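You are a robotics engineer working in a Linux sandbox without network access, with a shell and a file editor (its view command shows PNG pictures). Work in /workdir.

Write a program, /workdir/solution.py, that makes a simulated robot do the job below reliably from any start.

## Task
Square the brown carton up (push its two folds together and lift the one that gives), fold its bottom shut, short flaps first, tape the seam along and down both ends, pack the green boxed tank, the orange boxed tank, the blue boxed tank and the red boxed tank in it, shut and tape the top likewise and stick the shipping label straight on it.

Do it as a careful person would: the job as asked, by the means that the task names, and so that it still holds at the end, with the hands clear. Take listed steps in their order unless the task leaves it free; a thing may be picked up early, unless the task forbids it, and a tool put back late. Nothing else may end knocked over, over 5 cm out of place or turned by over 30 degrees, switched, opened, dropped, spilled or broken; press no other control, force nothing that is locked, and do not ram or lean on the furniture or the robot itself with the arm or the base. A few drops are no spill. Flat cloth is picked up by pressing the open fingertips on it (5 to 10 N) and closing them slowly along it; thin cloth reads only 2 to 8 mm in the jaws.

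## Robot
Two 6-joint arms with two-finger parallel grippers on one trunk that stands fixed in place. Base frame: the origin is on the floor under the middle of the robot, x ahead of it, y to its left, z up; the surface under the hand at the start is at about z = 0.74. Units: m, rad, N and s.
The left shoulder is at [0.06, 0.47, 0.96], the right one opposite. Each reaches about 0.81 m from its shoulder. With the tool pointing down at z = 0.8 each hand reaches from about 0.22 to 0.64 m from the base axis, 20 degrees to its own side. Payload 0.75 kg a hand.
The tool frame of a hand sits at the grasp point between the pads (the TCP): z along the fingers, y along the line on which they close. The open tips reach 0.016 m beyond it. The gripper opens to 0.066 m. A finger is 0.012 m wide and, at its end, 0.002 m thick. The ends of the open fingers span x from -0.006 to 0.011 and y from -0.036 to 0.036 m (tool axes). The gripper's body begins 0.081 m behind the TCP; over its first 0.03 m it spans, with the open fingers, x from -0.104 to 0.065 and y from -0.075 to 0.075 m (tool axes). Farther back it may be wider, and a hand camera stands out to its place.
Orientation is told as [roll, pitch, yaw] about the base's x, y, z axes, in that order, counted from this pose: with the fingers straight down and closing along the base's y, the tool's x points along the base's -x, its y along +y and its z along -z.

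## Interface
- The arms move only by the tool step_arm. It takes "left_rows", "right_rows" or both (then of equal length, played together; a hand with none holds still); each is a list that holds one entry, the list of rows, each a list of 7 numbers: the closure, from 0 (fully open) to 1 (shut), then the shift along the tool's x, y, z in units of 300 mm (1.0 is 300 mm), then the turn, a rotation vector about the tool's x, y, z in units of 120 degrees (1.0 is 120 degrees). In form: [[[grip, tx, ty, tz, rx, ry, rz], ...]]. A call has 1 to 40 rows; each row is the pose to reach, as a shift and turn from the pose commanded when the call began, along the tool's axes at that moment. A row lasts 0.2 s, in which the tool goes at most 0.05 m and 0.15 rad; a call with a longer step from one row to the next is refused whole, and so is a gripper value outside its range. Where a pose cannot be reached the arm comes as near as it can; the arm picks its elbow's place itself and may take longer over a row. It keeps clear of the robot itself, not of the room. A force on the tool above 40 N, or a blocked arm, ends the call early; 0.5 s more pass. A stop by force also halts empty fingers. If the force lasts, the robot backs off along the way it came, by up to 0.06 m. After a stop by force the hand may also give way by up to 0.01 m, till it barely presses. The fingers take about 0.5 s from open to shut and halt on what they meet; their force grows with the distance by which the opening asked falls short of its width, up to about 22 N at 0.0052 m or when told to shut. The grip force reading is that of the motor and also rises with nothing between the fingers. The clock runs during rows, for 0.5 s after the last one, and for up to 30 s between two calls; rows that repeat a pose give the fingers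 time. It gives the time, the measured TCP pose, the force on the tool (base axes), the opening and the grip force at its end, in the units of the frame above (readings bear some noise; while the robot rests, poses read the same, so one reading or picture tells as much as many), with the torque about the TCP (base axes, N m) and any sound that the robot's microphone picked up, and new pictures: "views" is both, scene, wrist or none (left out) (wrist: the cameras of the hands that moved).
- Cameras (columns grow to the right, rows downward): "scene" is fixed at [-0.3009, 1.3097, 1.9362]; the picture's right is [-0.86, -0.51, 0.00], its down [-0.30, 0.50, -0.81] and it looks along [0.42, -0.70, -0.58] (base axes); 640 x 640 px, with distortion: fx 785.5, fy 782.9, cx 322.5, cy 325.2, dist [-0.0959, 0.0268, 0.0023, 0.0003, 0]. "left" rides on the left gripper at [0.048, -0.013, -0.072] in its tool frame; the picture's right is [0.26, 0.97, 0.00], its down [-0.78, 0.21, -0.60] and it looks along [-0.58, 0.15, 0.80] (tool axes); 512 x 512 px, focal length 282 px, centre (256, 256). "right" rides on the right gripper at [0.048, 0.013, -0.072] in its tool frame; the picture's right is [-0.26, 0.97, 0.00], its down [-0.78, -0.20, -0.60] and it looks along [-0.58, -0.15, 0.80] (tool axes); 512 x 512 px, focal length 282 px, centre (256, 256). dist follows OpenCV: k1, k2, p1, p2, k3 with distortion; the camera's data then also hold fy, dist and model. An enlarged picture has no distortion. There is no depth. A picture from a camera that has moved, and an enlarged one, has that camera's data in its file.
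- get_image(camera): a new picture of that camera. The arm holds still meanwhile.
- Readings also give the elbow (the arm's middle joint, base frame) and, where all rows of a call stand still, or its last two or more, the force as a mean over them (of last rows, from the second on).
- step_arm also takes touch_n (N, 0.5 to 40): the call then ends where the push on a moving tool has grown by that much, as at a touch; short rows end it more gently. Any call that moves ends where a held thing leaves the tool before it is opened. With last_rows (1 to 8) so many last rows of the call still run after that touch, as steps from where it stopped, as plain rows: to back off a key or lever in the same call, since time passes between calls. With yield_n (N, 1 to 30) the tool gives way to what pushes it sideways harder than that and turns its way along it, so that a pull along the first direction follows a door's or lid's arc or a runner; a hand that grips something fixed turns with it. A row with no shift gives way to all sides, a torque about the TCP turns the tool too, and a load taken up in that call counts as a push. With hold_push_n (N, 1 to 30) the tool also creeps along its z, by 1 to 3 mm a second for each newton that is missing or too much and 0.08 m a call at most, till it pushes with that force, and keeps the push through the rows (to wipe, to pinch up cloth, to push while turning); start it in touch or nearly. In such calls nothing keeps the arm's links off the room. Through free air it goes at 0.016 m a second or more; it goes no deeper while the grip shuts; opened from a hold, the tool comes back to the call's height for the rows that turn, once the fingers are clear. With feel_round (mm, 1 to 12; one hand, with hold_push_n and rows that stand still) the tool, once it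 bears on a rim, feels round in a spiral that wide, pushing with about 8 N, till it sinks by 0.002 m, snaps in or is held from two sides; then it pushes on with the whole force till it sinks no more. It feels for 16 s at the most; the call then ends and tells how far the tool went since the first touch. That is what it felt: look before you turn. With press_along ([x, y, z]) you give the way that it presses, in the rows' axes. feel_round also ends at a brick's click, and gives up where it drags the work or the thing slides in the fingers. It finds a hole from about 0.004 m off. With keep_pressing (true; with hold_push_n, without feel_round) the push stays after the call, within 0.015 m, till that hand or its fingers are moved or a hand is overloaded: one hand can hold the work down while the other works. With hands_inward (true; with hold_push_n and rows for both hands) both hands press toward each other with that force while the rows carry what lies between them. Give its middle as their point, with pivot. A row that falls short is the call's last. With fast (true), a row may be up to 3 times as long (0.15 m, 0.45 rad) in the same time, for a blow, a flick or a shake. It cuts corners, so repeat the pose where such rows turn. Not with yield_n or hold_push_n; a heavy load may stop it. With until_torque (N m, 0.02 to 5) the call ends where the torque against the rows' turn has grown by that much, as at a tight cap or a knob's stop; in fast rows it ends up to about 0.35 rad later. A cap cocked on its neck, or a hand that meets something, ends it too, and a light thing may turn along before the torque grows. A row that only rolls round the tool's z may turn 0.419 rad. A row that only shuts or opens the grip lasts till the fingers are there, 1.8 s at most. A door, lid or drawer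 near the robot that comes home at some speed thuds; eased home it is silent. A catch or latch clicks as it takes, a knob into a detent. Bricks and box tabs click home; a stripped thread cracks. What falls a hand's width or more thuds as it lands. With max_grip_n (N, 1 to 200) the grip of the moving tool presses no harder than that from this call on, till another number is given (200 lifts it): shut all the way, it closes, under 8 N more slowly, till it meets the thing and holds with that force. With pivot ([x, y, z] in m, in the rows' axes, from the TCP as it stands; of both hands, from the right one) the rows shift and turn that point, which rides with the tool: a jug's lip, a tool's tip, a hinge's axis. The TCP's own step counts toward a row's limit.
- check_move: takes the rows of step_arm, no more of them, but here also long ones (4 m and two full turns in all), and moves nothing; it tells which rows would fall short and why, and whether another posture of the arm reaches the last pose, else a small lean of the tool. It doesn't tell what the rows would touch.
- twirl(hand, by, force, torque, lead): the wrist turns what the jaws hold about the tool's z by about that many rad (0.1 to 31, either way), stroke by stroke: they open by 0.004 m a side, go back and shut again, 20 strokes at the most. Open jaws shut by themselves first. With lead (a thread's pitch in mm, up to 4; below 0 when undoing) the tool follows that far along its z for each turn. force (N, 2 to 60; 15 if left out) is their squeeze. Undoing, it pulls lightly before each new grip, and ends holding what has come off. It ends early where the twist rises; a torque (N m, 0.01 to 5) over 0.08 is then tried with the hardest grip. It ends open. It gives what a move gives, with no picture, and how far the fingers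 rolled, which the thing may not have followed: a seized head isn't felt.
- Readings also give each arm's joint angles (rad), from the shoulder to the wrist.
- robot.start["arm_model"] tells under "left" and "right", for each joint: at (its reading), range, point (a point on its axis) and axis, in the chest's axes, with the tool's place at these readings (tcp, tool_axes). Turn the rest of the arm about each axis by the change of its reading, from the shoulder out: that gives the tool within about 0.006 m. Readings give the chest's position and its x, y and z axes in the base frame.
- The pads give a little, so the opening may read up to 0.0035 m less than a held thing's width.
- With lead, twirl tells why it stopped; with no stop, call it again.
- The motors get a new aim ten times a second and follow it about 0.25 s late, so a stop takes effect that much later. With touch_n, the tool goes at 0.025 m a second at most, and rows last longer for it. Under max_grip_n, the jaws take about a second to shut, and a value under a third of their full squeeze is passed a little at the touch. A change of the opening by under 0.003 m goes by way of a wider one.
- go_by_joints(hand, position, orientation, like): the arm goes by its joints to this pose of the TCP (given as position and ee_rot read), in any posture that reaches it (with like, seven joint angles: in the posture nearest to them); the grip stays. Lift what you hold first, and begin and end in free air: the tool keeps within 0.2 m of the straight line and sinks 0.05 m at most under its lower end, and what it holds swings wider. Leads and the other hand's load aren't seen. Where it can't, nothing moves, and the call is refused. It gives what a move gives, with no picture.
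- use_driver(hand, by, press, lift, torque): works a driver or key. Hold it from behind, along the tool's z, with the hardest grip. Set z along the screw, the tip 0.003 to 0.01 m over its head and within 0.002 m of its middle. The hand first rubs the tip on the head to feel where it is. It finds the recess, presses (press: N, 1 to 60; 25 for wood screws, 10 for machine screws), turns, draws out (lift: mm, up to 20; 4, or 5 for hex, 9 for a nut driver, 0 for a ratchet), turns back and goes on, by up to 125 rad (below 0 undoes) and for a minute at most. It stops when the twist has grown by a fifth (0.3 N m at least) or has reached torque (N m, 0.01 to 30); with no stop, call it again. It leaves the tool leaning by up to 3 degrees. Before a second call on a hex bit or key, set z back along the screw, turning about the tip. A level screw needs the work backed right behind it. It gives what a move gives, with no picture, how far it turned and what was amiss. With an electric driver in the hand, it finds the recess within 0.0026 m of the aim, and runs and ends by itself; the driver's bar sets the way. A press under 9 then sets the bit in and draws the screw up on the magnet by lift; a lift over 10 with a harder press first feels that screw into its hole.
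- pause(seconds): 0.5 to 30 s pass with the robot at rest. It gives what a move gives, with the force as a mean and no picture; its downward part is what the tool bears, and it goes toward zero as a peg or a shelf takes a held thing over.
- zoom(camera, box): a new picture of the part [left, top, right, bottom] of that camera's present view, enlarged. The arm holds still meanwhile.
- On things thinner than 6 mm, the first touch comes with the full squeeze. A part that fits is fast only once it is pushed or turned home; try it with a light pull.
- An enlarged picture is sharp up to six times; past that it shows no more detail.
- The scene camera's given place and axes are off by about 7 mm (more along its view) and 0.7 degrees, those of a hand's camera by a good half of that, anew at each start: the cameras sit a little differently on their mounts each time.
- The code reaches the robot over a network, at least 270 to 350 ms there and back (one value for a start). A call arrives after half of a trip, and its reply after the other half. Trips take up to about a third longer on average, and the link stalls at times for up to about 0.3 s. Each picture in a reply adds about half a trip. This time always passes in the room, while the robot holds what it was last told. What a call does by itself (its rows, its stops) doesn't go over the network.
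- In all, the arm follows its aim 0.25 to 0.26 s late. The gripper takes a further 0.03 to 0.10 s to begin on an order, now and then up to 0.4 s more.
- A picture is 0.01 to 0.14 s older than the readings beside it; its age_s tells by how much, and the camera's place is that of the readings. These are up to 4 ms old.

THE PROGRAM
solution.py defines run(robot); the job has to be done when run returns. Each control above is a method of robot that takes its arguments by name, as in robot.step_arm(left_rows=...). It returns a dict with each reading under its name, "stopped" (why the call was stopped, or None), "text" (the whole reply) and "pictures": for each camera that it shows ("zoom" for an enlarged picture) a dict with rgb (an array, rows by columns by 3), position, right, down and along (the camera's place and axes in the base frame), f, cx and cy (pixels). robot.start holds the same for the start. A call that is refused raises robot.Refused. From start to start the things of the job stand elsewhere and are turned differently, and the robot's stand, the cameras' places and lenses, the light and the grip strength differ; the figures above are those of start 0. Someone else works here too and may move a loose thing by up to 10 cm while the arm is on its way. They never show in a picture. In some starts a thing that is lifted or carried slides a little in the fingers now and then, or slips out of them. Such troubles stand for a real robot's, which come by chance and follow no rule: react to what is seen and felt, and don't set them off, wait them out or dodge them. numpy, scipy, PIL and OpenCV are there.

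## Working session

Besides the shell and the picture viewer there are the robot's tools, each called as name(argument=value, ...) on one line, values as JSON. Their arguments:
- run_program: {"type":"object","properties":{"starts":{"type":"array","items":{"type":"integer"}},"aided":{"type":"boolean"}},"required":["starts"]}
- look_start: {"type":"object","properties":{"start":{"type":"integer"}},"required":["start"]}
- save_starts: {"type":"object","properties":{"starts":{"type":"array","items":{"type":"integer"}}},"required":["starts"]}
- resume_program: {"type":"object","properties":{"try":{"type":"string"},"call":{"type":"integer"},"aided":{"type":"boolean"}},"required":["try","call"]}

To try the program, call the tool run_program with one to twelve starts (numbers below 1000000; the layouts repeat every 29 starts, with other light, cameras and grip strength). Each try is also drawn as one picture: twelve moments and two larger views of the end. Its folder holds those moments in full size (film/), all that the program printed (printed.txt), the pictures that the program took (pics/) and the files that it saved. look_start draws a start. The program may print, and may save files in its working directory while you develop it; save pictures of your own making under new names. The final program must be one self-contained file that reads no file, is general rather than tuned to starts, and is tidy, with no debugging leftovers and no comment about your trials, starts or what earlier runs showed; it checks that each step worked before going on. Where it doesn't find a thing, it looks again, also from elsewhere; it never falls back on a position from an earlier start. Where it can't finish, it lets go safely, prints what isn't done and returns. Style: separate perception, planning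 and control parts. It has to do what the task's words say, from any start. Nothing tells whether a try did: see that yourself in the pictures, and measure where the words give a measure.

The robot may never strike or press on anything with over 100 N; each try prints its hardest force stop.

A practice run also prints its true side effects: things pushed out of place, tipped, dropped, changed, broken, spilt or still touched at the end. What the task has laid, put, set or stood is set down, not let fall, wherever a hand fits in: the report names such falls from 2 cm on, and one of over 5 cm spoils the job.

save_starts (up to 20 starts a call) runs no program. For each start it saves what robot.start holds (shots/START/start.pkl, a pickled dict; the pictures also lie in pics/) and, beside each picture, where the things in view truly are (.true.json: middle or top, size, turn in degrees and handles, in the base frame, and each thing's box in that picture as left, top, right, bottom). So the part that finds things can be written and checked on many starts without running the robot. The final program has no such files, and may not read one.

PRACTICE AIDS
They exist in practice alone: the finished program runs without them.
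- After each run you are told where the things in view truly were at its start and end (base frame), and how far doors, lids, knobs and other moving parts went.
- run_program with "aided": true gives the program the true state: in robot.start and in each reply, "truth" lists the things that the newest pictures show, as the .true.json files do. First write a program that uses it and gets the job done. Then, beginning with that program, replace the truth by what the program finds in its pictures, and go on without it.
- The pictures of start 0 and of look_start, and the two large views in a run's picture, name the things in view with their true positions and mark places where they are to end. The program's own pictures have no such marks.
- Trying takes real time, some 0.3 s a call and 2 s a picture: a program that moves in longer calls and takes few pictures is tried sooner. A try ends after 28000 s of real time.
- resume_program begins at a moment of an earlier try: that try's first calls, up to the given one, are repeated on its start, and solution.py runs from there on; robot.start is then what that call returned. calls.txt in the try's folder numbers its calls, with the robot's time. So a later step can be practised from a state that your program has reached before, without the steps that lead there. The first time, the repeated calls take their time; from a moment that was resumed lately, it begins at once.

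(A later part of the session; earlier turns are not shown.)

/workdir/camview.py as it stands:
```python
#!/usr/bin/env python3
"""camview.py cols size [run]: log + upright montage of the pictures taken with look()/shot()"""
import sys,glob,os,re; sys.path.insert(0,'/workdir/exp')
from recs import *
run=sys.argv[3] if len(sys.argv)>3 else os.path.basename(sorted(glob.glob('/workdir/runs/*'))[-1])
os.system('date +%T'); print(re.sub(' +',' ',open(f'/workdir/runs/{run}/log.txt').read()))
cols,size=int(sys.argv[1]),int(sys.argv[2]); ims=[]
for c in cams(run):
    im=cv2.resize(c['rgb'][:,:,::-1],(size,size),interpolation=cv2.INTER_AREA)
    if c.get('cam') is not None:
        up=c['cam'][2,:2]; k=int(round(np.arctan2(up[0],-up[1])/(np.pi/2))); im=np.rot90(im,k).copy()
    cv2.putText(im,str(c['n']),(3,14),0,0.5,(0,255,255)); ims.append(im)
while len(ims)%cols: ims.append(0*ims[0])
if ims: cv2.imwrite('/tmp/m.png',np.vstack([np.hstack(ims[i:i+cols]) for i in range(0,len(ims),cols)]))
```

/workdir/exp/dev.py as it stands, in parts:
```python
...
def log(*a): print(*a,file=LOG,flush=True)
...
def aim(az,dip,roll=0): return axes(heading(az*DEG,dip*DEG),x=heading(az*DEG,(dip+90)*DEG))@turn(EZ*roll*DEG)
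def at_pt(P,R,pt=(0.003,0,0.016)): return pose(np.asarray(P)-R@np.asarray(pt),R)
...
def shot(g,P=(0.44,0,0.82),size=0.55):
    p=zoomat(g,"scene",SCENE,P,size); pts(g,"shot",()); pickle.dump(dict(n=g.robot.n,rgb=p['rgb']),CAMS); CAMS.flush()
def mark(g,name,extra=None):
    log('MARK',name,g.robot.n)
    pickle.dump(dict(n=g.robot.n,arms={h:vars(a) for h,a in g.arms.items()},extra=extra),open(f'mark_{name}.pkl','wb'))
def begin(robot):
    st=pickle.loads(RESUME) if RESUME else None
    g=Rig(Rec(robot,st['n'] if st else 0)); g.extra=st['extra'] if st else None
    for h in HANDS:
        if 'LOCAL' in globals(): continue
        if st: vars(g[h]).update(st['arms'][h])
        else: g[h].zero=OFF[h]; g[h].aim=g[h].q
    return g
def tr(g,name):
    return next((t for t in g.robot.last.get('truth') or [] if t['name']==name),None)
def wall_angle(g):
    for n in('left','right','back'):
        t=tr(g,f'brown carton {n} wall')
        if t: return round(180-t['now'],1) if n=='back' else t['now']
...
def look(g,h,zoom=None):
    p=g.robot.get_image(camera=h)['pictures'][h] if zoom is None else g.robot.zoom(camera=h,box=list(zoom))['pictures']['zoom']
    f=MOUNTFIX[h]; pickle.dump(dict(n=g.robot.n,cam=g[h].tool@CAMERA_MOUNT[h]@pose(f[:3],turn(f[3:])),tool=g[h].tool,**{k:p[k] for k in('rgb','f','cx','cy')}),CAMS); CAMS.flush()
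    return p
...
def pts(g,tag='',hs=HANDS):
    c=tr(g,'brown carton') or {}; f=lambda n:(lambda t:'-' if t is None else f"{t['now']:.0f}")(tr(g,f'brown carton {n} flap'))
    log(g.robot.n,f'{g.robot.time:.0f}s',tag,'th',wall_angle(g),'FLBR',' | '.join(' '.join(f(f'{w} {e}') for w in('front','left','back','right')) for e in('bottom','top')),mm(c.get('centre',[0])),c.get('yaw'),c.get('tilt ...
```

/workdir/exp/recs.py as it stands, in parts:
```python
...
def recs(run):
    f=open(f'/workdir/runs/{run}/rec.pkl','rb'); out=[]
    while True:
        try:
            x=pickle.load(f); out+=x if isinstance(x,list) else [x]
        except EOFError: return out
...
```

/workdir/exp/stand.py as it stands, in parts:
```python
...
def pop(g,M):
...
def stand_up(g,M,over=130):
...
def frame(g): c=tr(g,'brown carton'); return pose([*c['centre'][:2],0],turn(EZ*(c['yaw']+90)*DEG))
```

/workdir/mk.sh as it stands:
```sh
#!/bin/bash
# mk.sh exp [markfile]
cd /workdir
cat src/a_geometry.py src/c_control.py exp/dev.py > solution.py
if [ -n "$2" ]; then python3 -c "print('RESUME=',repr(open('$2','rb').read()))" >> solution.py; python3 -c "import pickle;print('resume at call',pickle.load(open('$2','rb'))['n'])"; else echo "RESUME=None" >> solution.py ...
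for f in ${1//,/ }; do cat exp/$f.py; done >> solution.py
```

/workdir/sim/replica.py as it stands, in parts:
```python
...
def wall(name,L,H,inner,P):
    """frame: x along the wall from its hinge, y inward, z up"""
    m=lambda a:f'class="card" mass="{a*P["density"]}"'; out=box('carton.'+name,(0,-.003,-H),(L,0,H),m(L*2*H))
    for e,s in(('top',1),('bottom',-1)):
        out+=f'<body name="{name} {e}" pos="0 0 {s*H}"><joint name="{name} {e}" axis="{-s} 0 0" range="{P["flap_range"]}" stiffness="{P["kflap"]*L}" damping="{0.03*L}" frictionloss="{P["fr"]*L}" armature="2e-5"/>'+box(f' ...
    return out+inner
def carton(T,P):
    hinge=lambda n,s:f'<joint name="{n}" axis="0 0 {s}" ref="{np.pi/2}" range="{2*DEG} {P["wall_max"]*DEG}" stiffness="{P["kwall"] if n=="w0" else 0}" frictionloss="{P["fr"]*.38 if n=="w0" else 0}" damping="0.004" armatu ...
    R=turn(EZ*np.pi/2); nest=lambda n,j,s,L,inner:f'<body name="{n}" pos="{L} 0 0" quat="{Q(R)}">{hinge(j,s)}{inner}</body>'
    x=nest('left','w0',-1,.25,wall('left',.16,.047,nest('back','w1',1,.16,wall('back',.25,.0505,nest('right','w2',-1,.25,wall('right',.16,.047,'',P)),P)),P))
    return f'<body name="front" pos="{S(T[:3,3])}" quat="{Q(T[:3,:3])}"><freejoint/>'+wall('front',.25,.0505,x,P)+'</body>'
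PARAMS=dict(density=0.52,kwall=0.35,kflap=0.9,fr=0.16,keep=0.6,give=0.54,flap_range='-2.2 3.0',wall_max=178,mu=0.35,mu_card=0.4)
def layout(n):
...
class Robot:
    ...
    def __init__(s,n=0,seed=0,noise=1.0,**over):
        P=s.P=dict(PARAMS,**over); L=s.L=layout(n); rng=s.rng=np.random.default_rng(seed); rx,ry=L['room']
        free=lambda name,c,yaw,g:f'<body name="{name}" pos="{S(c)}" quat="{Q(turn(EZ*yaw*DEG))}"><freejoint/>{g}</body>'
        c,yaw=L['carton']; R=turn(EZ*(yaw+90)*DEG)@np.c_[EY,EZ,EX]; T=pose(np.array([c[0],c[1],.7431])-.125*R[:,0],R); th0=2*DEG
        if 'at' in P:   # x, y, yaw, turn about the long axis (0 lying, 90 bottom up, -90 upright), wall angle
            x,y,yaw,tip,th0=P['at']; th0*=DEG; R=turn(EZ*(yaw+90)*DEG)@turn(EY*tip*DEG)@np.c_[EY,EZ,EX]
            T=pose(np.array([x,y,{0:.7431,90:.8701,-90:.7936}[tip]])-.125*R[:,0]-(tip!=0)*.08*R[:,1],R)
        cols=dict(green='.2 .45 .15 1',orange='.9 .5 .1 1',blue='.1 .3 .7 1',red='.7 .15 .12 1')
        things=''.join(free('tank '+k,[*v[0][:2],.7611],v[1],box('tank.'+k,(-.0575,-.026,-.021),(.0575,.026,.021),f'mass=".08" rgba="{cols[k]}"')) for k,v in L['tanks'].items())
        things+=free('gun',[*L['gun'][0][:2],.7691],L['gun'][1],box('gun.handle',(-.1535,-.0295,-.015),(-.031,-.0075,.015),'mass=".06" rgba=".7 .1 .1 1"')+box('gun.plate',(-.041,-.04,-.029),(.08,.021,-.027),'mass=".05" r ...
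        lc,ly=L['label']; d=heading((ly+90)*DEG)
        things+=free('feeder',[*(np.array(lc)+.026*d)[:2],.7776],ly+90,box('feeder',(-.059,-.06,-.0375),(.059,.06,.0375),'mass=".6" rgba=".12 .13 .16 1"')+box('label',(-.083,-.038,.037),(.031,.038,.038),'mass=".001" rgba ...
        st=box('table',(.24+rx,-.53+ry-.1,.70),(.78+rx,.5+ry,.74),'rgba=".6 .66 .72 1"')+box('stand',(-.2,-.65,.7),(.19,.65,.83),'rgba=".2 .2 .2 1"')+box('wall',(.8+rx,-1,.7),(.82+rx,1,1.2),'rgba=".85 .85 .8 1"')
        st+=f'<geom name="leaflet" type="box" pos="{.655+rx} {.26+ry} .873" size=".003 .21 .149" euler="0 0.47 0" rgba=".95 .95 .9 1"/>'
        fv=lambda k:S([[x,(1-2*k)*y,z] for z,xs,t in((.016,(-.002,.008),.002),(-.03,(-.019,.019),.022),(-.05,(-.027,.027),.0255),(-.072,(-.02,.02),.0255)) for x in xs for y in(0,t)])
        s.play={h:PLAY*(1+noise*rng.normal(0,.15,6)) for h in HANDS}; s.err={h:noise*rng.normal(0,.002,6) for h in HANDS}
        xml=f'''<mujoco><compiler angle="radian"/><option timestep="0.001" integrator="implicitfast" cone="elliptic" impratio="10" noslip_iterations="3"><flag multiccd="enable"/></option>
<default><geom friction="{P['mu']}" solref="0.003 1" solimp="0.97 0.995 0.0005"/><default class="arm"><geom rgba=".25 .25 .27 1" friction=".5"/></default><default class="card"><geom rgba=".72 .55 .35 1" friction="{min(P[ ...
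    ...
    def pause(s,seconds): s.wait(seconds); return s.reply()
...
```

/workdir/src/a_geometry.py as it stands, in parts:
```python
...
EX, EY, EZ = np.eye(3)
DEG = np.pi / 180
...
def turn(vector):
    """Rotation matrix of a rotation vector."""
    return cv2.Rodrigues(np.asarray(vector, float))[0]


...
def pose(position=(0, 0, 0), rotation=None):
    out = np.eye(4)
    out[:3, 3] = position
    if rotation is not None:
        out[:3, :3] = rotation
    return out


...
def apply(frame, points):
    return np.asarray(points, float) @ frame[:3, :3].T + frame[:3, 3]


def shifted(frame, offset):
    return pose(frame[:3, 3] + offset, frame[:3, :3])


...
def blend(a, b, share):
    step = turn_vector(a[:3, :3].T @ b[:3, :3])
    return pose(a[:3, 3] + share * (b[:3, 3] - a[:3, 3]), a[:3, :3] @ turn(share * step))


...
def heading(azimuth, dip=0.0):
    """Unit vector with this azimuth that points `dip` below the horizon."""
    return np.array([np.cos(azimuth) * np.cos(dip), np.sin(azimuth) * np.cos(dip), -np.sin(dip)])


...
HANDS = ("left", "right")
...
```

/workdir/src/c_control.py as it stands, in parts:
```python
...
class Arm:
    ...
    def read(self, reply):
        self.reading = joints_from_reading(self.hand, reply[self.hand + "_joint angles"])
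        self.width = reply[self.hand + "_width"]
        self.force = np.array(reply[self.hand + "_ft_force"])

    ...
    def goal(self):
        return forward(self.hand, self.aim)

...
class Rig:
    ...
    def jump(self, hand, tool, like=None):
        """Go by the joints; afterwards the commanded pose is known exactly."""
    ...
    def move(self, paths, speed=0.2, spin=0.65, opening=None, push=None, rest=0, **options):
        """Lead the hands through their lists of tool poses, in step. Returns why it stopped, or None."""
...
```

View /tmp/m.png

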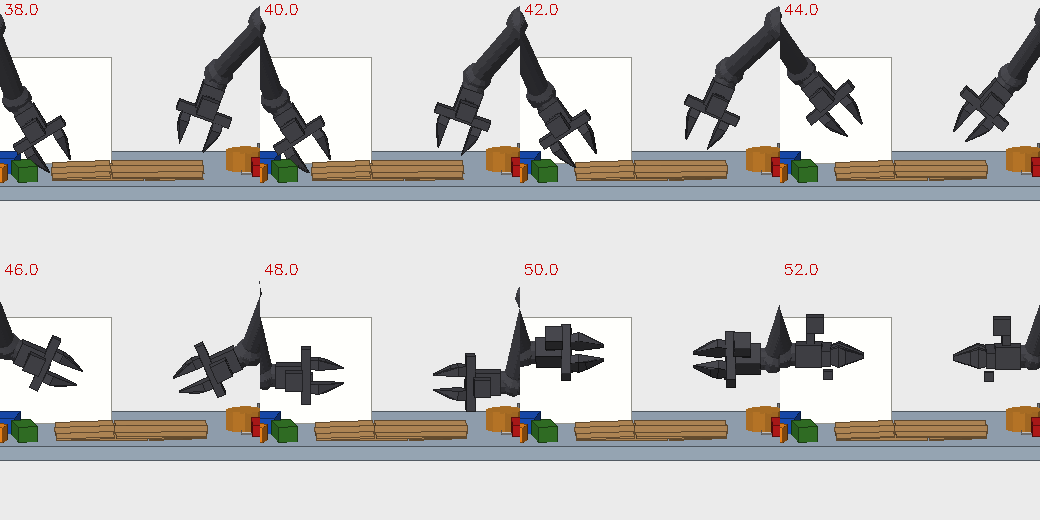

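```bash
cd /workdir && sed -i "s/,'FLBR',' | '.join(' '.join(f(f'{w} {e}') for w in('front','left','back','right')) for e in('bottom','top')),/,' | '.join(' '.join(f(f'{w} {e}') for w in('front','left','back','right')) for e in('bottom','top')).replace('-0','0').replace('0 0 0 0','.'),/" exp/dev.py && ./mk.sh stand,s1; ./loc.py 0 'at=(.44,.07,-90,0,25)' t=12:27:8 v=0,10,0.7 n=260
```

```text
3 3s shot th 24.7 . | . [440 70 741] -90 0
MARK rest 3
7 11s K0 th 23.9 1 0 0 0 | 1 0 0 0 [440 70 741] -90 0 l[440 177 758] F[-6 5 14] r[ 441 -183 800] F[0 0 0]
8 13s K1 th 29.4 . | 1 0 0 0 [443 74 742] -90 0 l[441 173 760] F[0 5 3] r[ 443 -155 816] F[ 0 -6 0]
9 15s 55 th 53.5 . | . [442 56 787] -90 19 l[441 150 850] F[ 0 4 -2] r[ 441 -162 841] F[ 0 -4 0]
10 17s 80 th 82.2 0 0 1 0 | . [445 36 802] -90 29 l[445 136 886] F[0 4 0] r[ 442 -152 871] F[ 0 -4 0]
11 19s 95 th 99.6 0 0 1 0 | . [445 17 809] -90 33 l[444 124 897] F[0 5 1] r[ 443 -143 880] F[ 0 -4 1]
12 24s rolled th 103.1 -2 0 2 0 | -1 -1 1 0 [358 14 948] -124 91 l[450 120 948] F[ 0 3 -1] r[ 430 -139 948] F[ 0 -3 0]
13 26s down th 103.3 -3 -1 2 0 | -1 -1 1 0 [358 14 870] -123 90 l[450 120 871] F[0 4 2] r[ 430 -139 872] F[ 0 -4 2]
14 26s shot th 103.3 -3 -1 2 0 | -1 -1 1 0 [358 14 870] -123 90
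MARK stood 14
CONTACTS left.finger1~table@10.3-11.8
MOVED carton 163
sim 26s wall 4s
```

View /tmp/m.png

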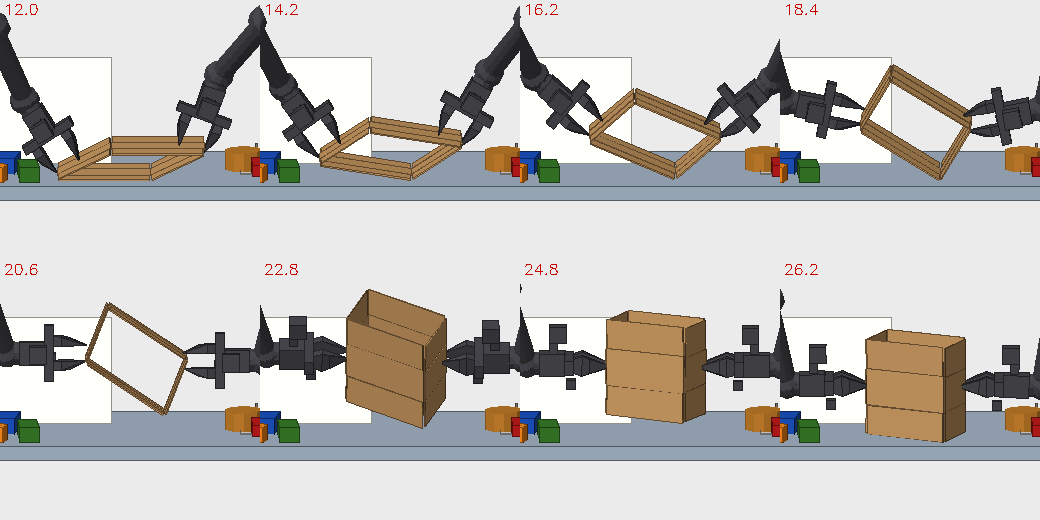

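```bash
cd /workdir && cat >> exp/stand.py <<'E'
def corners(P,th,phi,gap,back=0,dip=0):
    half=(LONG*heading((phi-th/2)*DEG)+SHORT*heading((phi+th/2)*DEG))/2
    half=half+(back+.003/np.sin(th/2*DEG)-gap/2/np.tan(th/2*DEG))*heading(phi*DEG)
    return {'left':at_pt(P+half,aim(phi-180,dip)),'right':at_pt(P-half,aim(phi,dip))}
def zipped(steps): return {h:[s[h] for s in steps] for h in steps[0]}
E
cat > exp/s1.py <<'E'
def run(robot):
    g=begin(robot); M=frame(g)
    if wall_angle(g)<5: pop(g,M)
    g.move({h:shifted(g[h].goal,[0,0,.95-g[h].goal[2,3]]) for h in HANDS})
    shot(g); M=frame(g); mark(g,'rest')
    S=stand_up(g,M); shot(g); mark(g,'stood',dict(M=M))
    P=apply(M,[0,-.08,.869]); P[0]=.41; O=lambda w:{h:w for h in HANDS}
    g.move(corners(P,105,105,.025),speed=.05,opening=O(.025)); pts(g,105); last=105
    for th,wait in((125,0),(125,10),(145,0),(158,0)):
        g.move(zipped([corners(P,a,108,.025) for a in np.linspace(last,th,6)]),speed=.05,push={'left':-3*EY,'right':3*EY}); pts(g,th)
        if wait: g.robot.pause(seconds=wait); pts(g,'waited')
        if th==158: shot(g)
        a=th; last=50
        g.move(zipped([corners(P,a,108,.025) for a in np.linspace(th,last,8)]),speed=.05,push=O(0*EY)); pts(g,'released')
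    shot(g); mark(g,'square',dict(P=P))
E
./mk.sh stand,s1; ./loc.py 0 'at=(.44,.07,-90,0,25)' q=13
```

```text
14 26s 105 th 110.7 -2 -1 2 0 | 4 -1 -3 0 [327 5 870] -125 90 l[412 113 870] F[0 3 0] r[ 408 -135 869] F[ 0 -3 0]
15 28s 125 th 128.0 -3 -1 2 0 | -3 -1 -4 0 [325 -9 870] -131 90 l[422 92 870] F[0 4 0] r[ 400 -111 870] F[ 0 -4 1]
16 30s released th 70.6 -2 -1 2 0 | 7 -1 -1 0 [339 25 870] -103 90 l[377 154 869] F[0 0 0] r[ 444 -174 869] F[0 0 0]
17 33s 125 th 125.3 -3 -1 2 0 | -6 -1 3 0 [329 4 870] -135 90 l[420 90 869] F[0 3 0] r[ 399 -109 869] F[ 0 -3 0]
18 43s waited th 125.4 -3 -1 2 0 | -6 0 3 0 [329 4 870] -135 90 l[420 90 869] F[0 3 0] r[ 399 -109 869] F[ 0 -3 0]
19 45s released th 70.0 -3 -1 2 0 | 5 0 2 0 [345 38 870] -107 90 l[377 154 869] F[0 0 0] r[ 444 -174 870] F[0 0 0]
20 48s 145 th 145.9 -3 0 2 0 | -6 -2 4 0 [324 -8 871] -147 90 l[430 60 870] F[-1 3 1] r[382 -79 868] F[-2 -4 0]
21 51s released th 80.1 -3 0 2 0 | 5 -2 5 0 [342 34 870] -113 90 l[377 154 869] F[0 0 0] r[ 444 -174 869] F[0 0 0]
22 55s 158 th 148.2 -3 0 2 0 | -5 -2 1 0 [347 34 870] -178 90 l[443 45 869] F[1 3 0] r[375 -59 868] F[-1 -3 -1]
23 55s shot th 148.2 -3 0 2 0 | -5 -2 1 0 [347 34 870] -178 90
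24 58s released th 81.0 -3 -1 2 0 | 5 -2 3 0 [394 75 870] -153 90 l[377 154 869] F[0 0 0] r[ 444 -174 869] F[0 0 0]
25 59s shot th 80.9 -3 -1 2 0 | 5 -2 3 0 [394 75 870] -153 90
MARK square 25
CONTACTS left.finger1~table@8.9-10.4 carton~leaflet@47.6-49.1
MOVED carton 137
sim 59s wall 9s
```

```bash
cd /workdir && sed -i 's/(145,0),(158,0)/(140,0),(150,0)/; s/th==158/th==150/' exp/s1.py && ./mk.sh stand,s1
```

```text
(no output)
```

run_program(starts=[0], aided=true)

```text
start 0: the program ran to its end; ended at 93 s after 38 calls; force stops 0; side effects: none; picture: runs/029_start0/film.png
truly, at the start (base frame, m): brown carton middle [0.44, 0.07, 0.742], turned -90.0 degrees; boxed tank middle [0.35, 0.275, 0.761], turned 3.0 degrees; brown carton inside top [0.395, 0.07, 0.823], turned -90.0 degrees; boxed tank middle [0.32, 0.394, 0.761], turned 75.0 degrees; boxed tank middle [0.482, 0.33, 0.761], turned 173.0 degrees; boxed tank middle [0.459, 0.461, 0.761], turned 29.0 degrees; shipping label middle [0.555, -0.45, 0.815], turned -90.0 degrees; brown carton back bottom flap middle [0.349, -0.09, 0.751], turned to 0.0 degrees (shut 90.0, open 0.0); brown carton front bottom flap middle [0.349, 0.07, 0.742], turned to 0.0 degrees (shut 90.0, open 0.0); brown carton left bottom flap middle [0.353, 0.115, 0.748], turned to 0.0 degrees (shut 90.0, open 0.0); brown carton back wall middle [0.44, -0.09, 0.751], turned to 178.0 degrees (shut 90.0, open 0.0); brown carton left wall middle [0.44, 0.115, 0.748], turned to 2.0 degrees (shut 90.0, open 0.0); brown carton back top flap middle [0.531, -0.09, 0.751], turned to 0.0 degrees (shut 90.0, open 0.0); brown carton front top flap middle [0.531, 0.07, 0.742], turned to 0.0 degrees (shut 90.0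, open 0.0); brown carton left top flap middle [0.527, 0.115, 0.748], turned to 0.0 degrees (shut 90.0, open 0.0); spray mask middle [0.375, 0.62, 0.754], turned -89.0 degrees
truly, at the end (base frame, m): brown carton middle [0.387, 0.071, 0.871], turned -153.0 degrees; boxed tank middle [0.35, 0.275, 0.761], turned 3.0 degrees; boxed tank middle [0.32, 0.394, 0.761], turned 75.0 degrees; boxed tank middle [0.482, 0.33, 0.761], turned 173.0 degrees; boxed tank middle [0.459, 0.461, 0.761], turned 29.0 degrees; shipping label middle [0.555, -0.45, 0.815], turned -90.0 degrees; brown carton back wall middle [0.484, -0.061, 0.871], turned to 80.6 degrees (shut 90.0, open 0.0); brown carton front top flap middle [0.388, 0.071, 0.78], turned to 0.2 degrees (shut 90.0, open 0.0); brown carton front bottom flap middle [0.388, 0.071, 0.963], turned to 0.1 degrees (shut 90.0, open 0.0); brown carton back bottom flap middle [0.484, -0.061, 0.963], turned to 0.0 degrees (shut 90.0, open 0.0); brown carton back top flap middle [0.484, -0.06, 0.78], turned to 0.5 degrees (shut 90.0, open 0.0); red tape gun middle [0.458, -0.319, 0.769], turned 1.0 degrees; brown carton right wall middle [0.323, -0.053, 0.871], turned to 99.4 degrees (shut 90.0, open 0.0); brown carton right bottom flap middle [0.323, -0.053, 0.959], turned to -0.0 degrees (shut 90.0, open 0.0); brown carton right top flap middle [0.323, -0.053, 0.784], turned to -0.0 degrees (shut 90.0, open 0.0); brown carton left wall middle [0.549, 0.063, 0.871], turned to 99.4 degrees (shut 90.0, open 0.0)
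truly, parts that move: brown carton back bottom flap turns from 90 (shut) to 0 (open) degrees: 0 at the start, 0 to 0 on the way, 0 at the end; brown carton front bottom flap turns from 90 (shut) to 0 (open) degrees: 0 at the start, 0 to 0.1 on the way, 0.1 at the end; brown carton left bottom flap turns from 90 (shut) to 0 (open) degrees: 0 at the start, 0 to 0 on the way, 0 at the end; brown carton back wall turns from 90 (shut) to 0 (open) degrees: 178 at the start, 45 to 178 on the way, 80.6 at the end; brown carton left wall turns from 90 (shut) to 0 (open) degrees: 2 at the start, 2 to 135 on the way, 99.4 at the end; brown carton back top flap turns from 90 (shut) to 0 (open) degrees: 0 at the start, 0 to 1.8 on the way, 0.5 at the end; brown carton front top flap turns from 90 (shut) to 0 (open) degrees: 0 at the start, 0 to 0.3 on the way, 0.2 at the end; brown carton left top flap turns from 90 (shut) to 0 (open) degrees: 0 at the start, 0 to 0 on the way, 0 at the end
```

```bash
cd /workdir && ./camview.py 4 300
```

```text
00:33:40
7 11s up th 2.0 0 0 0 - | 0 0 0 - [443 76 746] -90.0 2 l[441 210 742] F[-1 12 12] r[ 443 -216 755] F[ 0 -12 -3]
8 15s 26 th 7.6 0 0 0 - | 0 0 0 - [454 76 742] -90.0 0 l[451 210 742] F[-12 30 16] r[ 457 -215 758] F[ -7 -31 3]
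9 18s 7 th 7.7 0 0 0 - | 0 0 0 - [452 76 742] -91.0 0 l[451 210 743] F[ 7 10 8] r[ 451 -215 758] F[ 5 -12 -2]
10 20s 25 th 8.9 0 0 0 - | 0 0 0 - [450 76 753] -91.0 5 l[449 211 742] F[3 9 6] r[ 447 -210 800] F[ 1 -11 -2]
11 23s 75 th 79.5 0 0 0 - | 0 0 0 - [448 73 743] -92.0 1 l[449 211 743] F[6 3 8] r[441 -94 891] F[-5 -7 2]
12 26s rest th 21.9 0 0 0 - | 0 0 0 - [449 75 742] -91.0 0 l[449 211 742] F[3 1 6] r[ 438 -223 787] F[ 6 3 -4]
13 28s free th 21.9 0 0 0 - | 0 0 0 - [449 75 742] -91.0 0 l[441 216 798] F[ 4 -2 -2] r[ 440 -222 828] F[-1 0 -3]
15 29s shot th 21.9 . | - 0 0 - [449 75 742] -91.0 0
MARK rest 15
19 41s K0 th 21.9 . | 0 0 0 - [449 75 742] -91.0 0 l[449 183 759] F[-16 12 26] r[ 442 -174 799] F[0 1 2]
20 42s K1 th 28.1 . | 0 0 0 - [453 77 743] -90.0 1 l[452 178 761] F[-3 8 2] r[ 452 -153 815] F[ -6 -12 2]
21 45s 55 th 55.7 . | 0 0 0 - [449 60 783] -91.0 19 l[450 156 848] F[ 0 5 -6] r[ 446 -154 843] F[ 5 -1 0]
22 47s 80 th 82.6 . | 0 0 0 - [454 44 802] -92.0 29 l[457 144 888] F[2 7 5] r[ 448 -145 873] F[ 1 -4 3]
23 50s 95 th 100.4 . | 0 0 0 - [454 24 808] -92.0 32 l[458 132 899] F[-3 10 5] r[ 447 -135 880] F[-4 -5 4]
24 54s rolled th 109.2 . | 0 0 0 - [364 14 954] -125.0 92 l[454 118 948] F[-4 3 2] r[ 433 -130 948] F[ 3 0 -4]
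25 56s down th 109.3 . | 0 0 2 - [363 14 871] -126.0 90 l[454 118 868] F[-4 3 3] r[ 431 -129 868] F[-6 -5 5]
26 56s shot th 109.4 - 0 0 0 | - 0 2 0 [363 14 871] -126.0 90
MARK stood 26
27 59s 105 th 114.0 - 0 0 0 | - 0 1 0 [326 8 871] -126.0 90 l[410 116 868] F[ 3 0 -5] r[ 405 -126 867] F[-3 -3 2]
28 61s 125 th 132.9 - 0 - 0 | 0 0 1 0 [322 -8 872] -132.0 90 l[416 92 868] F[-3 4 3] r[ 395 -101 868] F[ 2 -1 -3]
29 63s released th 90.7 - 0 0 0 | - 0 1 0 [333 22 871] -114.0 90 l[376 159 868] F[ 2 -2 -4] r[ 444 -169 870] F[-6 -1 3]
30 66s 125 th 129.3 - 0 - 0 | 0 0 1 0 [327 6 871] -136.0 90 l[416 93 868] F[-3 4 3] r[ 395 -100 867] F[ 5 0 -4]
31 77s waited th 129.8 - 0 - 0 | 0 0 1 0 [327 6 872] -137.0 90 l[416 93 868] F[-3 4 3] r[ 395 -100 867] F[ 5 0 -4]
32 79s released th 95.9 0 0 - 0 | 0 0 - 0 [338 29 871] -120.0 90 l[375 157 870] F[ 2 -2 -4] r[ 444 -168 870] F[-6 -1 3]
33 82s 140 th 135.0 0 0 - 0 | 0 0 - 0 [341 20 871] -151.0 90 l[435 79 869] F[-2 8 3] r[390 -86 868] F[ 2 -4 -3]
34 85s released th 97.6 0 0 - 0 | 0 0 - 0 [344 33 871] -125.0 90 l[376 158 868] F[ 2 -2 -4] r[ 445 -169 868] F[-5 0 2]
35 88s 150 th 135.0 0 - 0 0 | 0 - 0 0 [369 43 871] -167.0 90 l[446 68 870] F[-3 11 4] r[389 -75 867] F[ -2 -11 -1]
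36 88s shot th 135.0 0 - 0 0 | 0 - 0 0 [369 44 871] -167.0 90
37 92s released th 99.4 0 - 0 0 | 0 - 0 0 [387 71 871] -153.0 90 l[377 159 869] F[ 2 -2 -4] r[ 444 -168 869] F[-6 0 2]
38 92s shot th 99.4 0 - 0 0 | 0 - 0 0 [387 71 871] -153.0 90
MARK square 38
```

View /tmp/m.png

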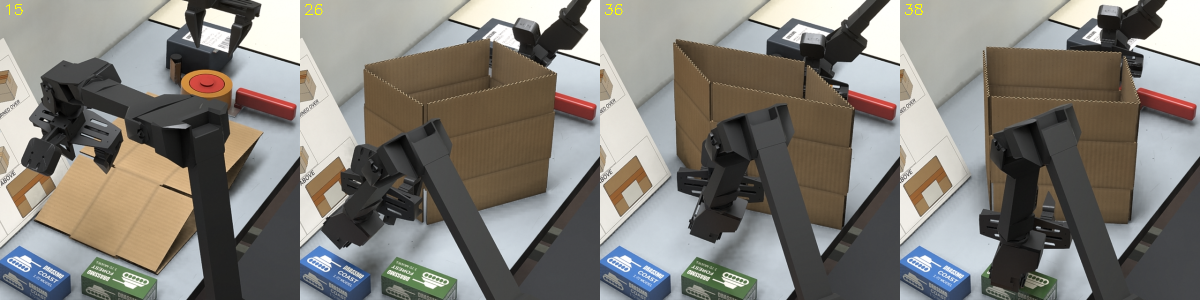

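```bash
cd /workdir && cat >> exp/stand.py <<'E'
SIDE={'left':1,'right':-1}
def O(w): return {h:w for h in HANDS}
def spot(x,y,az): return pose([x,y,0],turn(EZ*(az-90)*DEG))
def standing(g):
    c=tr(g,'brown carton'); az=c['yaw']+180; p=np.array(c['centre'])+.0815*heading((az-180+wall_angle(g))*DEG); return spot(p[0],p[1],az)
def ends(M,z,out): return {h:M@at_pt([0,s*(.128+out),z],aim(-90*s,0)) for h,s in SIDE.items()}
def fold_pose(s,a,r,rim,lift=0):
    dip=np.interp(a,[0,90,135],[30,50,64]); n=np.array([0,s*np.cos(a*DEG),np.sin(a*DEG)])
    return at_pt(np.array([0,s*(.125-r*np.sin(a*DEG)),rim+r*np.cos(a*DEG)])+n*(.004+lift),aim(-90*s,dip))
E
cat > exp/s2.py <<'E'
def run(robot):
    g=begin(robot); M=g.extra['M']
    P=apply(M,[0,-.08,.869]); P[0]=.41
    if 'LOCAL' not in globals():
        g.move(corners(P,105,105,.025),speed=.05,opening=O(.025))
        g.move(zipped([corners(P,a,108,.025) for a in np.linspace(105,125,6)]),speed=.05); pts(g,125)
        g.move(zipped([corners(P,a,108,.025) for a in np.linspace(125,60,8)]),speed=.05,push=O(0*EY)); pts(g,'released')
    else: g.move(corners(P,60,108,.025))
    M=standing(g); g.move(ends(M,.871,.04),opening=O(.066)); g.move(ends(M,.871,-.002),speed=.04,push={h:-5*s*M[:3,1] for h,s in SIDE.items()}); pts(g,'squeezed')
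    N=spot(.40,-.04,122)
    for k in(1,2,3):
        K=blend(M,N,k/3); g.move(zipped([ends(blend(M,N,(k-j)/3),.873,-.002) for j in(.5,0)]),speed=.08,spin=.4,push={h:-5*s*K[:3,1] for h,s in SIDE.items()})
    g.move(ends(N,.870,-.002)); pts(g,'turned'); g.move(ends(N,.870,.03),speed=.04,push=O(0*EY)); pts(g,'let go'); log(standing(g)[:2,3])
    N=standing(g); F=lambda a,r,lift=0:{h:N@fold_pose(s,a,r,.918,lift) for h,s in SIDE.items()}
    g.move(F(0,.055,.02),opening=O(.04)); mark(g,'ready',dict(N=N)); last=0
    for top in(90,115,138):
        g.move(zipped([F(a,np.interp(a,[0,135],[.055,.042])) for a in np.linspace(last,top,8)]),speed=.05,spin=.4); pts(g,top); last=40
        if top==138: shot(g,(.4,-.04,.9))
        g.move(zipped([F(a,.05) for a in np.linspace(top,last,8)]),speed=.08); pts(g,'back')
    shot(g,(.4,-.04,.9)); mark(g,'short',dict(N=N))
E
./mk.sh stand,s2 runs/029_start0/mark_stood.pkl; ./loc.py 0 'at=(.44,-.005,-125,90,105)' t=4:24:4 v=0,40,0.8 n=260
```

```text
resume at call 26
29 6s squeezed th 91.4 -1 -2 1 2 | 5 -2 4 -1 [341 27 870] -118 90 l[475 106 876] F[4 7 0] r[ 353 -122 875] F[-4 -7 1]
33 12s turned th 88.5 -3 -2 3 2 | 6 -2 0 -2 [331 -86 870] -57 90 l[332 66 875] F[-3 5 1] r[ 471 -151 875] F[ 4 -5 1]
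34 14s let go th 93.1 -3 -2 3 2 | 3 -2 1 -2 [336 -86 870] -58 90 l[317 93 874] F[0 0 0] r[ 491 -170 870] F[0 0 0]
[ 0.4027 -0.0391]
MARK ready 35
 STOP 36 the force on the tool passed its limit
36 19s 90 th 90.1 -4 2 3 2 | -8 -4 10 1 [ 367 -123 869] -55 90 l[363 35 967] F[-1 1 1] r[ 516 -184 962] F[ 0 -1 0]
 STOP 37 the force on the tool passed its limit
37 21s back th 90.6 -4 2 3 2 | -8 -4 9 1 [ 371 -127 869] -56 90 l[376 37 960] F[0 0 0] r[ 527 -186 949] F[ 0 -1 0]
 STOP 38 the force on the tool passed its limit
38 25s 115 th 84.3 2 2 3 2 | 10 -6 -8 -1 [ 349 -135 869] -50 90 l[345 23 924] F[0 1 1] r[ 515 -187 937] F[0 0 0]
39 29s back th 87.0 -3 33 -4 31 | 4 -6 0 -1 [318 -86 870] -56 90 l[350 42 971] F[0 1 0] r[ 456 -120 965] F[0 0 0]
40 31s 138 th 88.9 -3 86 -5 104 | 3 -6 0 -1 [322 -89 870] -56 90 l[359 28 925] F[ 0 3 11] r[ 454 -106 915] F[-2 0 16]
41 31s shot th 88.9 -3 86 -5 104 | 3 -6 0 -1 [322 -90 870] -56 90
42 33s back th 88.2 -3 44 -5 55 | 3 -6 0 -2 [324 -92 870] -56 90 l[351 41 974] F[0 0 0] r[ 455 -120 966] F[0 0 0]
43 33s shot th 88.2 -3 44 -5 55 | 3 -6 1 -2 [324 -92 870] -56 90
MARK short 43
CONTACTS right~LIMIT4@12.5-13.1 left~WHIRL@16.5-17.0 left~LIMIT3@24.4-31.5 carton.back-bottom~right.rail@30.2-31.7 carton.back-bottom~left.rail@30.4-31.8
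MOVED carton 84
sim 33s wall 6s
```

```bash
cd /workdir && python3 - <<'E'
s=open('exp/stand.py').read()
s=s.replace("[30,50,64]","[58,60,66]")
s+='''
def rise(g,z=1.08,out=.06,hs=HANDS): g.move({h:[shifted(g[h].goal,[0,SIDE[h]*out/2,0]),shifted(g[h].goal,[0,SIDE[h]*out,z-g[h].goal[2,3]])] for h in hs})
'''
open('exp/stand.py','w').write(s)
s=open('exp/s2.py').read()
s=s.replace("    g.move(F(0,.055,.02),","    rise(g)\n    for h in HANDS: g.jump(h,F(0,.13,.05)[h])\n    g.move(F(0,.055,.02),").replace("spot(.40,-.04,122)","spot(.40,-.04,120)")
open('exp/s2.py','w').write(s)
E
./mk.sh stand,s2 runs/029_start0/mark_stood.pkl; ./loc.py 0 'at=(.44,-.005,-125,90,105)' q=9 t=22:40:4 v=30,30,0.7 n=260
```

```text
resume at call 26
40 29s back th 88.2 -3 2 3 2 | -7 -4 7 2 [350 -98 880] -58 90 l[351 61 952] F[-6 10 -1] r[ 490 -166 964] F[ 6 -10 0]
 STOP 41 the force on the tool passed its limit
41 31s 115 th 90.6 -4 2 3 2 | -10 -4 10 1 [ 366 -107 869] -58 90 l[367 53 930] F[0 0 0] r[ 512 -177 931] F[0 0 0]
42 34s back th 87.9 -3 2 3 2 | -6 -3 5 1 [345 -99 902] -59 90 l[349 60 955] F[-6 10 -1] r[ 490 -167 963] F[ 6 -10 0]
43 37s 138 th 86.9 -5 0 3 1 | -12 -4 13 1 [ 361 -103 868] -57 90 l[359 50 904] F[-5 10 8] r[ 508 -175 914] F[ 10 -12 12]
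44 37s shot th 86.9 -5 0 3 1 | -12 -4 13 1 [ 361 -103 868] -57 90
45 39s back th 87.1 -3 0 1 1 | -10 -4 10 2 [345 -95 921] -58 90 l[346 58 955] F[-6 10 -1] r[ 491 -168 963] F[ 6 -10 0]
46 39s shot th 87.1 -3 0 1 1 | -10 -4 10 2 [345 -95 921] -58 90
MARK short 46
CONTACTS right~LIMIT4@13.1-15.1
MOVED carton 101
sim 39s wall 6s
```

```bash
cd /workdir && sed -i 's/ noslip_iterations="3"//; s/armature="2e-5"/armature="2e-4" solreffriction="0.003 1" solimpfriction="0.9999 0.9999 0.001"/; s/damping="0.004" armature="1e-4"/damping="0.004" armature="2e-4" solreffriction="0.003 1" solimpfriction="0.9999 0.9999 0.001"/; s/keep=0.6,give=0.54/keep=0.78,give=0.55/; s/wall_max=178/wall_max=135/' sim/replica.py; ./loc.py 0 'at=(.44,-.005,-125,90,95)' q=11 t=22:40:4 v=30,30,0.7 n=260
```

```text
[ 0.409 -0.0373]
MARK ready 38
39 26s 90 th 93.0 -7 79 -6 81 | 9 0 1 0 [339 -76 869] -65 90 l[381 32 930] F[0 0 3] r[ 441 -108 931] F[0 0 5]
40 27s back th 93.0 -7 47 -6 49 | 9 0 0 0 [338 -76 869] -65 90 l[371 50 959] F[0 0 0] r[ 449 -126 958] F[0 0 0]
41 29s 115 th 92.2 -7 102 -6 107 | 1. [337 -75 869] -64 90 l[379 33 912] F[ 1 -3 3] r[ 441 -107 909] F[0 1 3]
42 31s back th 92.2 -7 65 -6 69 | 1. [337 -75 869] -64 90 l[371 50 959] F[0 0 0] r[ 449 -126 958] F[0 0 0]
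43 34s 138 th 91.9 -7 122 -6 128 | 10 0 1 0 [336 -73 869] -65 90 l[374 40 898] F[ 2 -4 2] r[ 442 -114 895] F[-1 2 2]
44 34s shot th 91.9 -7 122 -6 128 | 10 0 1 0 [336 -73 869] -65 90
45 36s back th 91.8 -7 83 -6 85 | 9 0 1 0 [336 -73 869] -65 90 l[371 50 959] F[0 0 0] r[ 449 -126 958] F[0 0 0]
46 36s shot th 91.8 -7 83 -6 85 | 9 0 1 0 [336 -73 869] -65 90
MARK short 46
CONTACTS left~LIMIT1@2.8-4.2 left~REACH@3.0-3.0 leaflet~left.wrist@3.2-5.4 right~LIMIT4@12.7-14.8
MOVED carton 121
sim 36s wall 3s
```

resume_program(try="029_start0", call=26, aided=true)

```text
start 0: the program ran to its end; ended at 101 s after 22 calls; force stops 0; side effects: order carton back bottom is still touched; order carton front bottom is still touched; order carton left bottom is still touched; order carton right bottom is still touched; picture: runs/030_start0/film.png
truly, at the start (base frame, m): brown carton middle [0.44, 0.07, 0.742], turned -90.0 degrees; boxed tank middle [0.35, 0.275, 0.761], turned 3.0 degrees; brown carton inside top [0.395, 0.07, 0.823], turned -90.0 degrees; boxed tank middle [0.32, 0.394, 0.761], turned 75.0 degrees; boxed tank middle [0.482, 0.33, 0.761], turned 173.0 degrees; boxed tank middle [0.459, 0.461, 0.761], turned 29.0 degrees; shipping label middle [0.555, -0.45, 0.815], turned -90.0 degrees; brown carton back bottom flap middle [0.349, -0.09, 0.751], turned to 0.0 degrees (shut 90.0, open 0.0); brown carton front bottom flap middle [0.349, 0.07, 0.742], turned to 0.0 degrees (shut 90.0, open 0.0); brown carton left bottom flap middle [0.353, 0.115, 0.748], turned to 0.0 degrees (shut 90.0, open 0.0); brown carton back wall middle [0.44, -0.09, 0.751], turned to 178.0 degrees (shut 90.0, open 0.0); brown carton left wall middle [0.44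, 0.115, 0.748], turned to 2.0 degrees (shut 90.0, open 0.0); brown carton back top flap middle [0.531, -0.09, 0.751], turned to 0.0 degrees (shut 90.0, open 0.0); brown carton front top flap middle [0.531, 0.07, 0.742], turned to 0.0 degrees (shut 90.0, open 0.0); brown carton left top flap middle [0.527, 0.115, 0.748], turned to 0.0 degrees (shut 90.0, open 0.0); spray mask middle [0.375, 0.62, 0.754], turned -89.0 degrees
truly, at the end (base frame, m): brown carton middle [0.354, -0.111, 0.883], turned -3.0 degrees; boxed tank middle [0.35, 0.275, 0.761], turned 3.0 degrees; boxed tank middle [0.32, 0.394, 0.761], turned 75.0 degrees; boxed tank middle [0.482, 0.33, 0.761], turned 173.0 degrees; boxed tank middle [0.459, 0.461, 0.761], turned 29.0 degrees; shipping label middle [0.555, -0.45, 0.815], turned -90.0 degrees; brown carton right bottom flap middle [0.533, -0.05, 0.969], turned to 1.5 degrees (shut 90.0, open 0.0); brown carton left bottom flap middle [0.282, -0.036, 0.962], turned to 1.5 degrees (shut 90.0, open 0.0); brown carton front bottom flap middle [0.352, -0.103, 0.974], turned to -1.2 degrees (shut 90.0, open 0.0); brown carton back bottom flap middle [0.462, 0.018, 0.965], turned to -0.9 degrees (shut 90.0, open 0.0); brown carton right wall middle [0.536, -0.059, 0.883], turned to 49.7 degrees (shut 90.0, open 0.0); brown carton left wall middle [0.283, -0.043, 0.875], turned to 49.7 degrees (shut 90.0, open 0.0); brown carton back wall middle [0.464, 0.008, 0.874], turned to 130.3 degrees (shut 90.0, open 0.0); brown carton right top flap middle [0.538, -0.067, 0.796], turned to -0.0 degrees (shut 90.0, open 0.0); brown carton front top flap middle [0.356, -0.121, 0.793], turned to -1.2 degrees (shut 90.0, open 0.0); brown carton left top flap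 middle [0.285, -0.052, 0.788], turned to 0.0 degrees (shut 90.0, open 0.0)
truly, parts that move: brown carton back bottom flap turns from 90 (shut) to 0 (open) degrees: 0 at the start, -0.9 to 0 on the way, -0.9 at the end; brown carton front bottom flap turns from 90 (shut) to 0 (open) degrees: 0 at the start, -1.3 to 0.1 on the way, -1.2 at the end; brown carton left bottom flap turns from 90 (shut) to 0 (open) degrees: 0 at the start, 0 to 2 on the way, 1.5 at the end; brown carton back wall turns from 90 (shut) to 0 (open) degrees: 178 at the start, 47.1 to 178 on the way, 130.3 at the end; brown carton left wall turns from 90 (shut) to 0 (open) degrees: 2 at the start, 2 to 132.9 on the way, 49.7 at the end; brown carton back top flap turns from 90 (shut) to 0 (open) degrees: 0 at the start, -0.9 to 1.8 on the way, -0.9 at the end; brown carton front top flap turns from 90 (shut) to 0 (open) degrees: 0 at the start, -2.5 to 0.8 on the way, -1.2 at the end; brown carton left top flap turns from 90 (shut) to 0 (open) degrees: 0 at the start, 0 to 0 on the way, 0 at the end
```

```bash
cd /workdir && ./camview.py 2 400
```

```text
00:43:06
28 61s 125 th 132.9 - 0 - 0 | 0 0 1 0 [322 -9 872] -132.0 90 l[416 92 868] F[-4 4 3] r[ 395 -101 870] F[ 4 0 -4]
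29 63s released th 91.2 - 0 0 0 | - 0 1 0 [332 21 871] -114.0 90 l[380 156 868] F[ 2 -1 -4] r[ 439 -167 869] F[-5 -1 3]
31 67s squeezed th 89.3 . | - 0 - 0 [340 22 871] -114.0 90 l[460 110 869] F[12 8 -4] r[ 358 -130 873] F[ -8 -14 7]
35 74s turned th 87.8 - 0 0 0 | - 0 - 0 [335 -82 871] -59.0 90 l[335 70 869] F[-6 10 6] r[ 469 -154 872] F[-2 -9 4]
36 75s let go th 87.2 - 0 0 0 | - 0 - 0 [333 -80 871] -59.0 90 l[320 97 869] F[ 2 -2 -4] r[ 475 -170 870] F[-4 -1 2]
[ 0.4048 -0.0415]
MARK ready 40
41 90s 90 th 34.7 -1 2 0 2 | - 0 - 0 [344 -78 871] -8.0 90 l[364 27 922] F[ 0 -1 2] r[ 449 -113 924] F[2 0 3]
42 92s back th 48.3 -1 2 0 2 | 0 - - 0 [ 356 -109 881] -3.0 94 l[354 39 957] F[ 4 -6 0] r[ 455 -125 957] F[ 0 0 -3]
43 94s 115 th 36.4 -1 2 0 2 | - 0 - 0 [343 -92 871] -1.0 90 l[365 24 920] F[-4 7 11] r[ 450 -110 920] F[ 0 -2 16]
44 96s back th 49.3 -1 2 -1 2 | -1 - - 0 [ 352 -107 879] -4.0 93 l[355 40 957] F[ 4 -6 1] r[ 456 -125 956] F[ 0 0 -4]
45 98s 138 th 37.2 -1 2 -1 3 | - 0 - 0 [343 -90 871] -1.0 90 l[365 27 920] F[ 2 -2 22] r[ 450 -109 919] F[-4 -2 23]
46 98s shot th 37.2 -1 2 -1 3 | -2 0 1 - [343 -90 871] -1.0 90
47 101s back th 49.6 -1 2 -1 2 | -1 0 -1 - [ 354 -111 883] -3.0 95 l[355 39 957] F[ 2 -6 0] r[ 457 -123 958] F[ 0 0 -2]
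48 101s shot th 49.6 -1 2 -1 2 | -1 0 - - [ 354 -111 883] -3.0 95
MARK short 48
```

View /tmp/m.png

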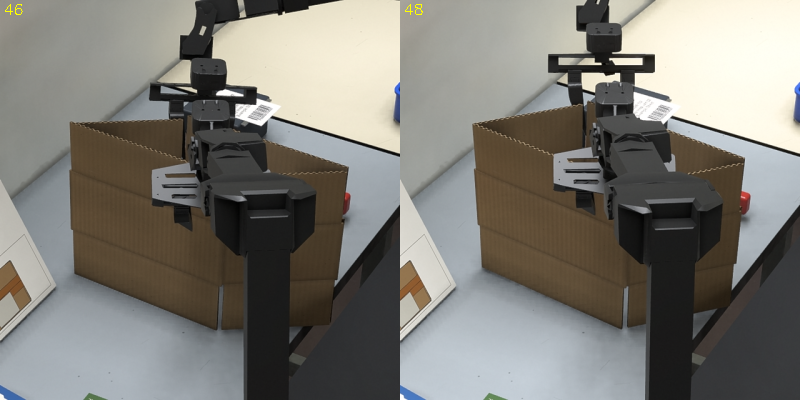

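```bash
cd /workdir && python3 - <<'E'
import sys; sys.path.insert(0,'exp')
from recs import *
for d in recs('030_start0'):
    if d['n'] in(40,):
        for t in d['truth']:
            if 'carton' in t['name']: print({k:v for k,v in t.items() if k not in('box','id')})
E
cat > exp/s3.py <<'E'
def run(robot):
    g=begin(robot); N=g.extra['N']; F=lambda a,r,lift=0:{h:N@fold_pose(s,a,r,.918,lift) for h,s in SIDE.items()}
    pts(g,'ready'); shot(g,apply(N,[-.08,.125,.96]),.16); shot(g,(.4,-.04,.93),.4)
    for a in(0,3,6,10,15):
        g.move(F(a,.055),speed=.03); pts(g,a); log([tr(g,f'brown carton {n} bottom flap') and tr(g,f'brown carton {n} bottom flap')['now'] for n in('front','left','back','right')])
        if a in(6,15): shot(g,apply(N,[-.08,.125,.96]),.16); look(g,'left')
E
./mk.sh stand,s3 runs/030_start0/mark_ready.pkl
```

```text
{'name': 'brown carton', 'centre': [0.375, -0.064, 0.871], 'size': [0.25, 0.101, 0.004], 'yaw': -42.0, 'tilt': 90, 'foot_top_z': [0.821, 0.922]}
{'name': 'brown carton inside', 'top': [0.429, -0.002, 0.916], 'size': [0.238, 0.148], 'yaw': -42.0}
{'name': 'brown carton left bottom flap', 'centre': [0.349, 0.065, 0.959], 'handles': [[0.371, 0.079, 0.991]], 'moves': 'turns', 'axis': [0.85, 0.53, 0.0], 'pivot': [0.349, 0.065, 0.918], 'now': 0.0, 'shut_open': [90.0, 0.0]}
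{'name': 'brown carton right bottom flap', 'centre': [0.538, -0.104, 0.959], 'handles': [[0.516, -0.118, 0.991]], 'moves': 'turns', 'axis': [-0.85, -0.53, 0.0], 'pivot': [0.538, -0.104, 0.918], 'now': -0.0, 'shut_open': [90.0, 0.0]}
{'name': 'brown carton left wall', 'centre': [0.349, 0.065, 0.871], 'moves': 'turns', 'axis': [0.0, 0.0, 1.0], 'pivot': [0.418, 0.106, 0.871], 'now': 73.9, 'shut_open': [90.0, 0.0]}
{'name': 'brown carton right wall', 'centre': [0.538, -0.104, 0.871], 'moves': 'turns', 'axis': [0.0, 0.0, 1.0], 'pivot': [0.469, -0.145, 0.871], 'now': 73.9, 'shut_open': [90.0, 0.0]}
{'name': 'brown carton front bottom flap', 'centre': [0.375, -0.064, 0.963], 'handles': [[0.344, -0.036, 0.995]], 'moves': 'turns', 'axis': [-0.75, 0.66, 0.0], 'pivot': [0.375, -0.064, 0.922], 'now': 0.1, 'shut_open': [90.0, 0.0]}
{'name': 'brown carton back bottom flap', 'centre': [0.512, 0.025, 0.963], 'handles': [[0.543, -0.002, 0.995]], 'moves': 'turns', 'axis': [0.75, -0.66, 0.0], 'pivot': [0.512, 0.025, 0.922], 'now': 0.0, 'shut_open': [90.0, 0.0]}
{'name': 'brown carton left top flap', 'centre': [0.349, 0.065, 0.784], 'handles': [[0.349, 0.065, 0.752]], 'moves': 'turns', 'axis': [-0.85, -0.53, 0.0], 'pivot': [0.349, 0.065, 0.825], 'now': 0.0, 'shut_open': [90.0, 0.0]}
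{'name': 'brown carton right top flap', 'centre': [0.538, -0.104, 0.784], 'handles': [[0.538, -0.104, 0.752]], 'moves': 'turns', 'axis': [0.85, 0.53, 0.0], 'pivot': [0.538, -0.104, 0.825], 'now': -0.0, 'shut_open': [90.0, 0.0]}
{'name': 'brown carton back wall', 'centre': [0.512, 0.025, 0.871], 'moves': 'turns', 'axis': [0.0, 0.0, 1.0], 'pivot': [0.604, -0.06, 0.871], 'now': 106.1, 'shut_open': [90.0, 0.0]}
resume at call 40
```

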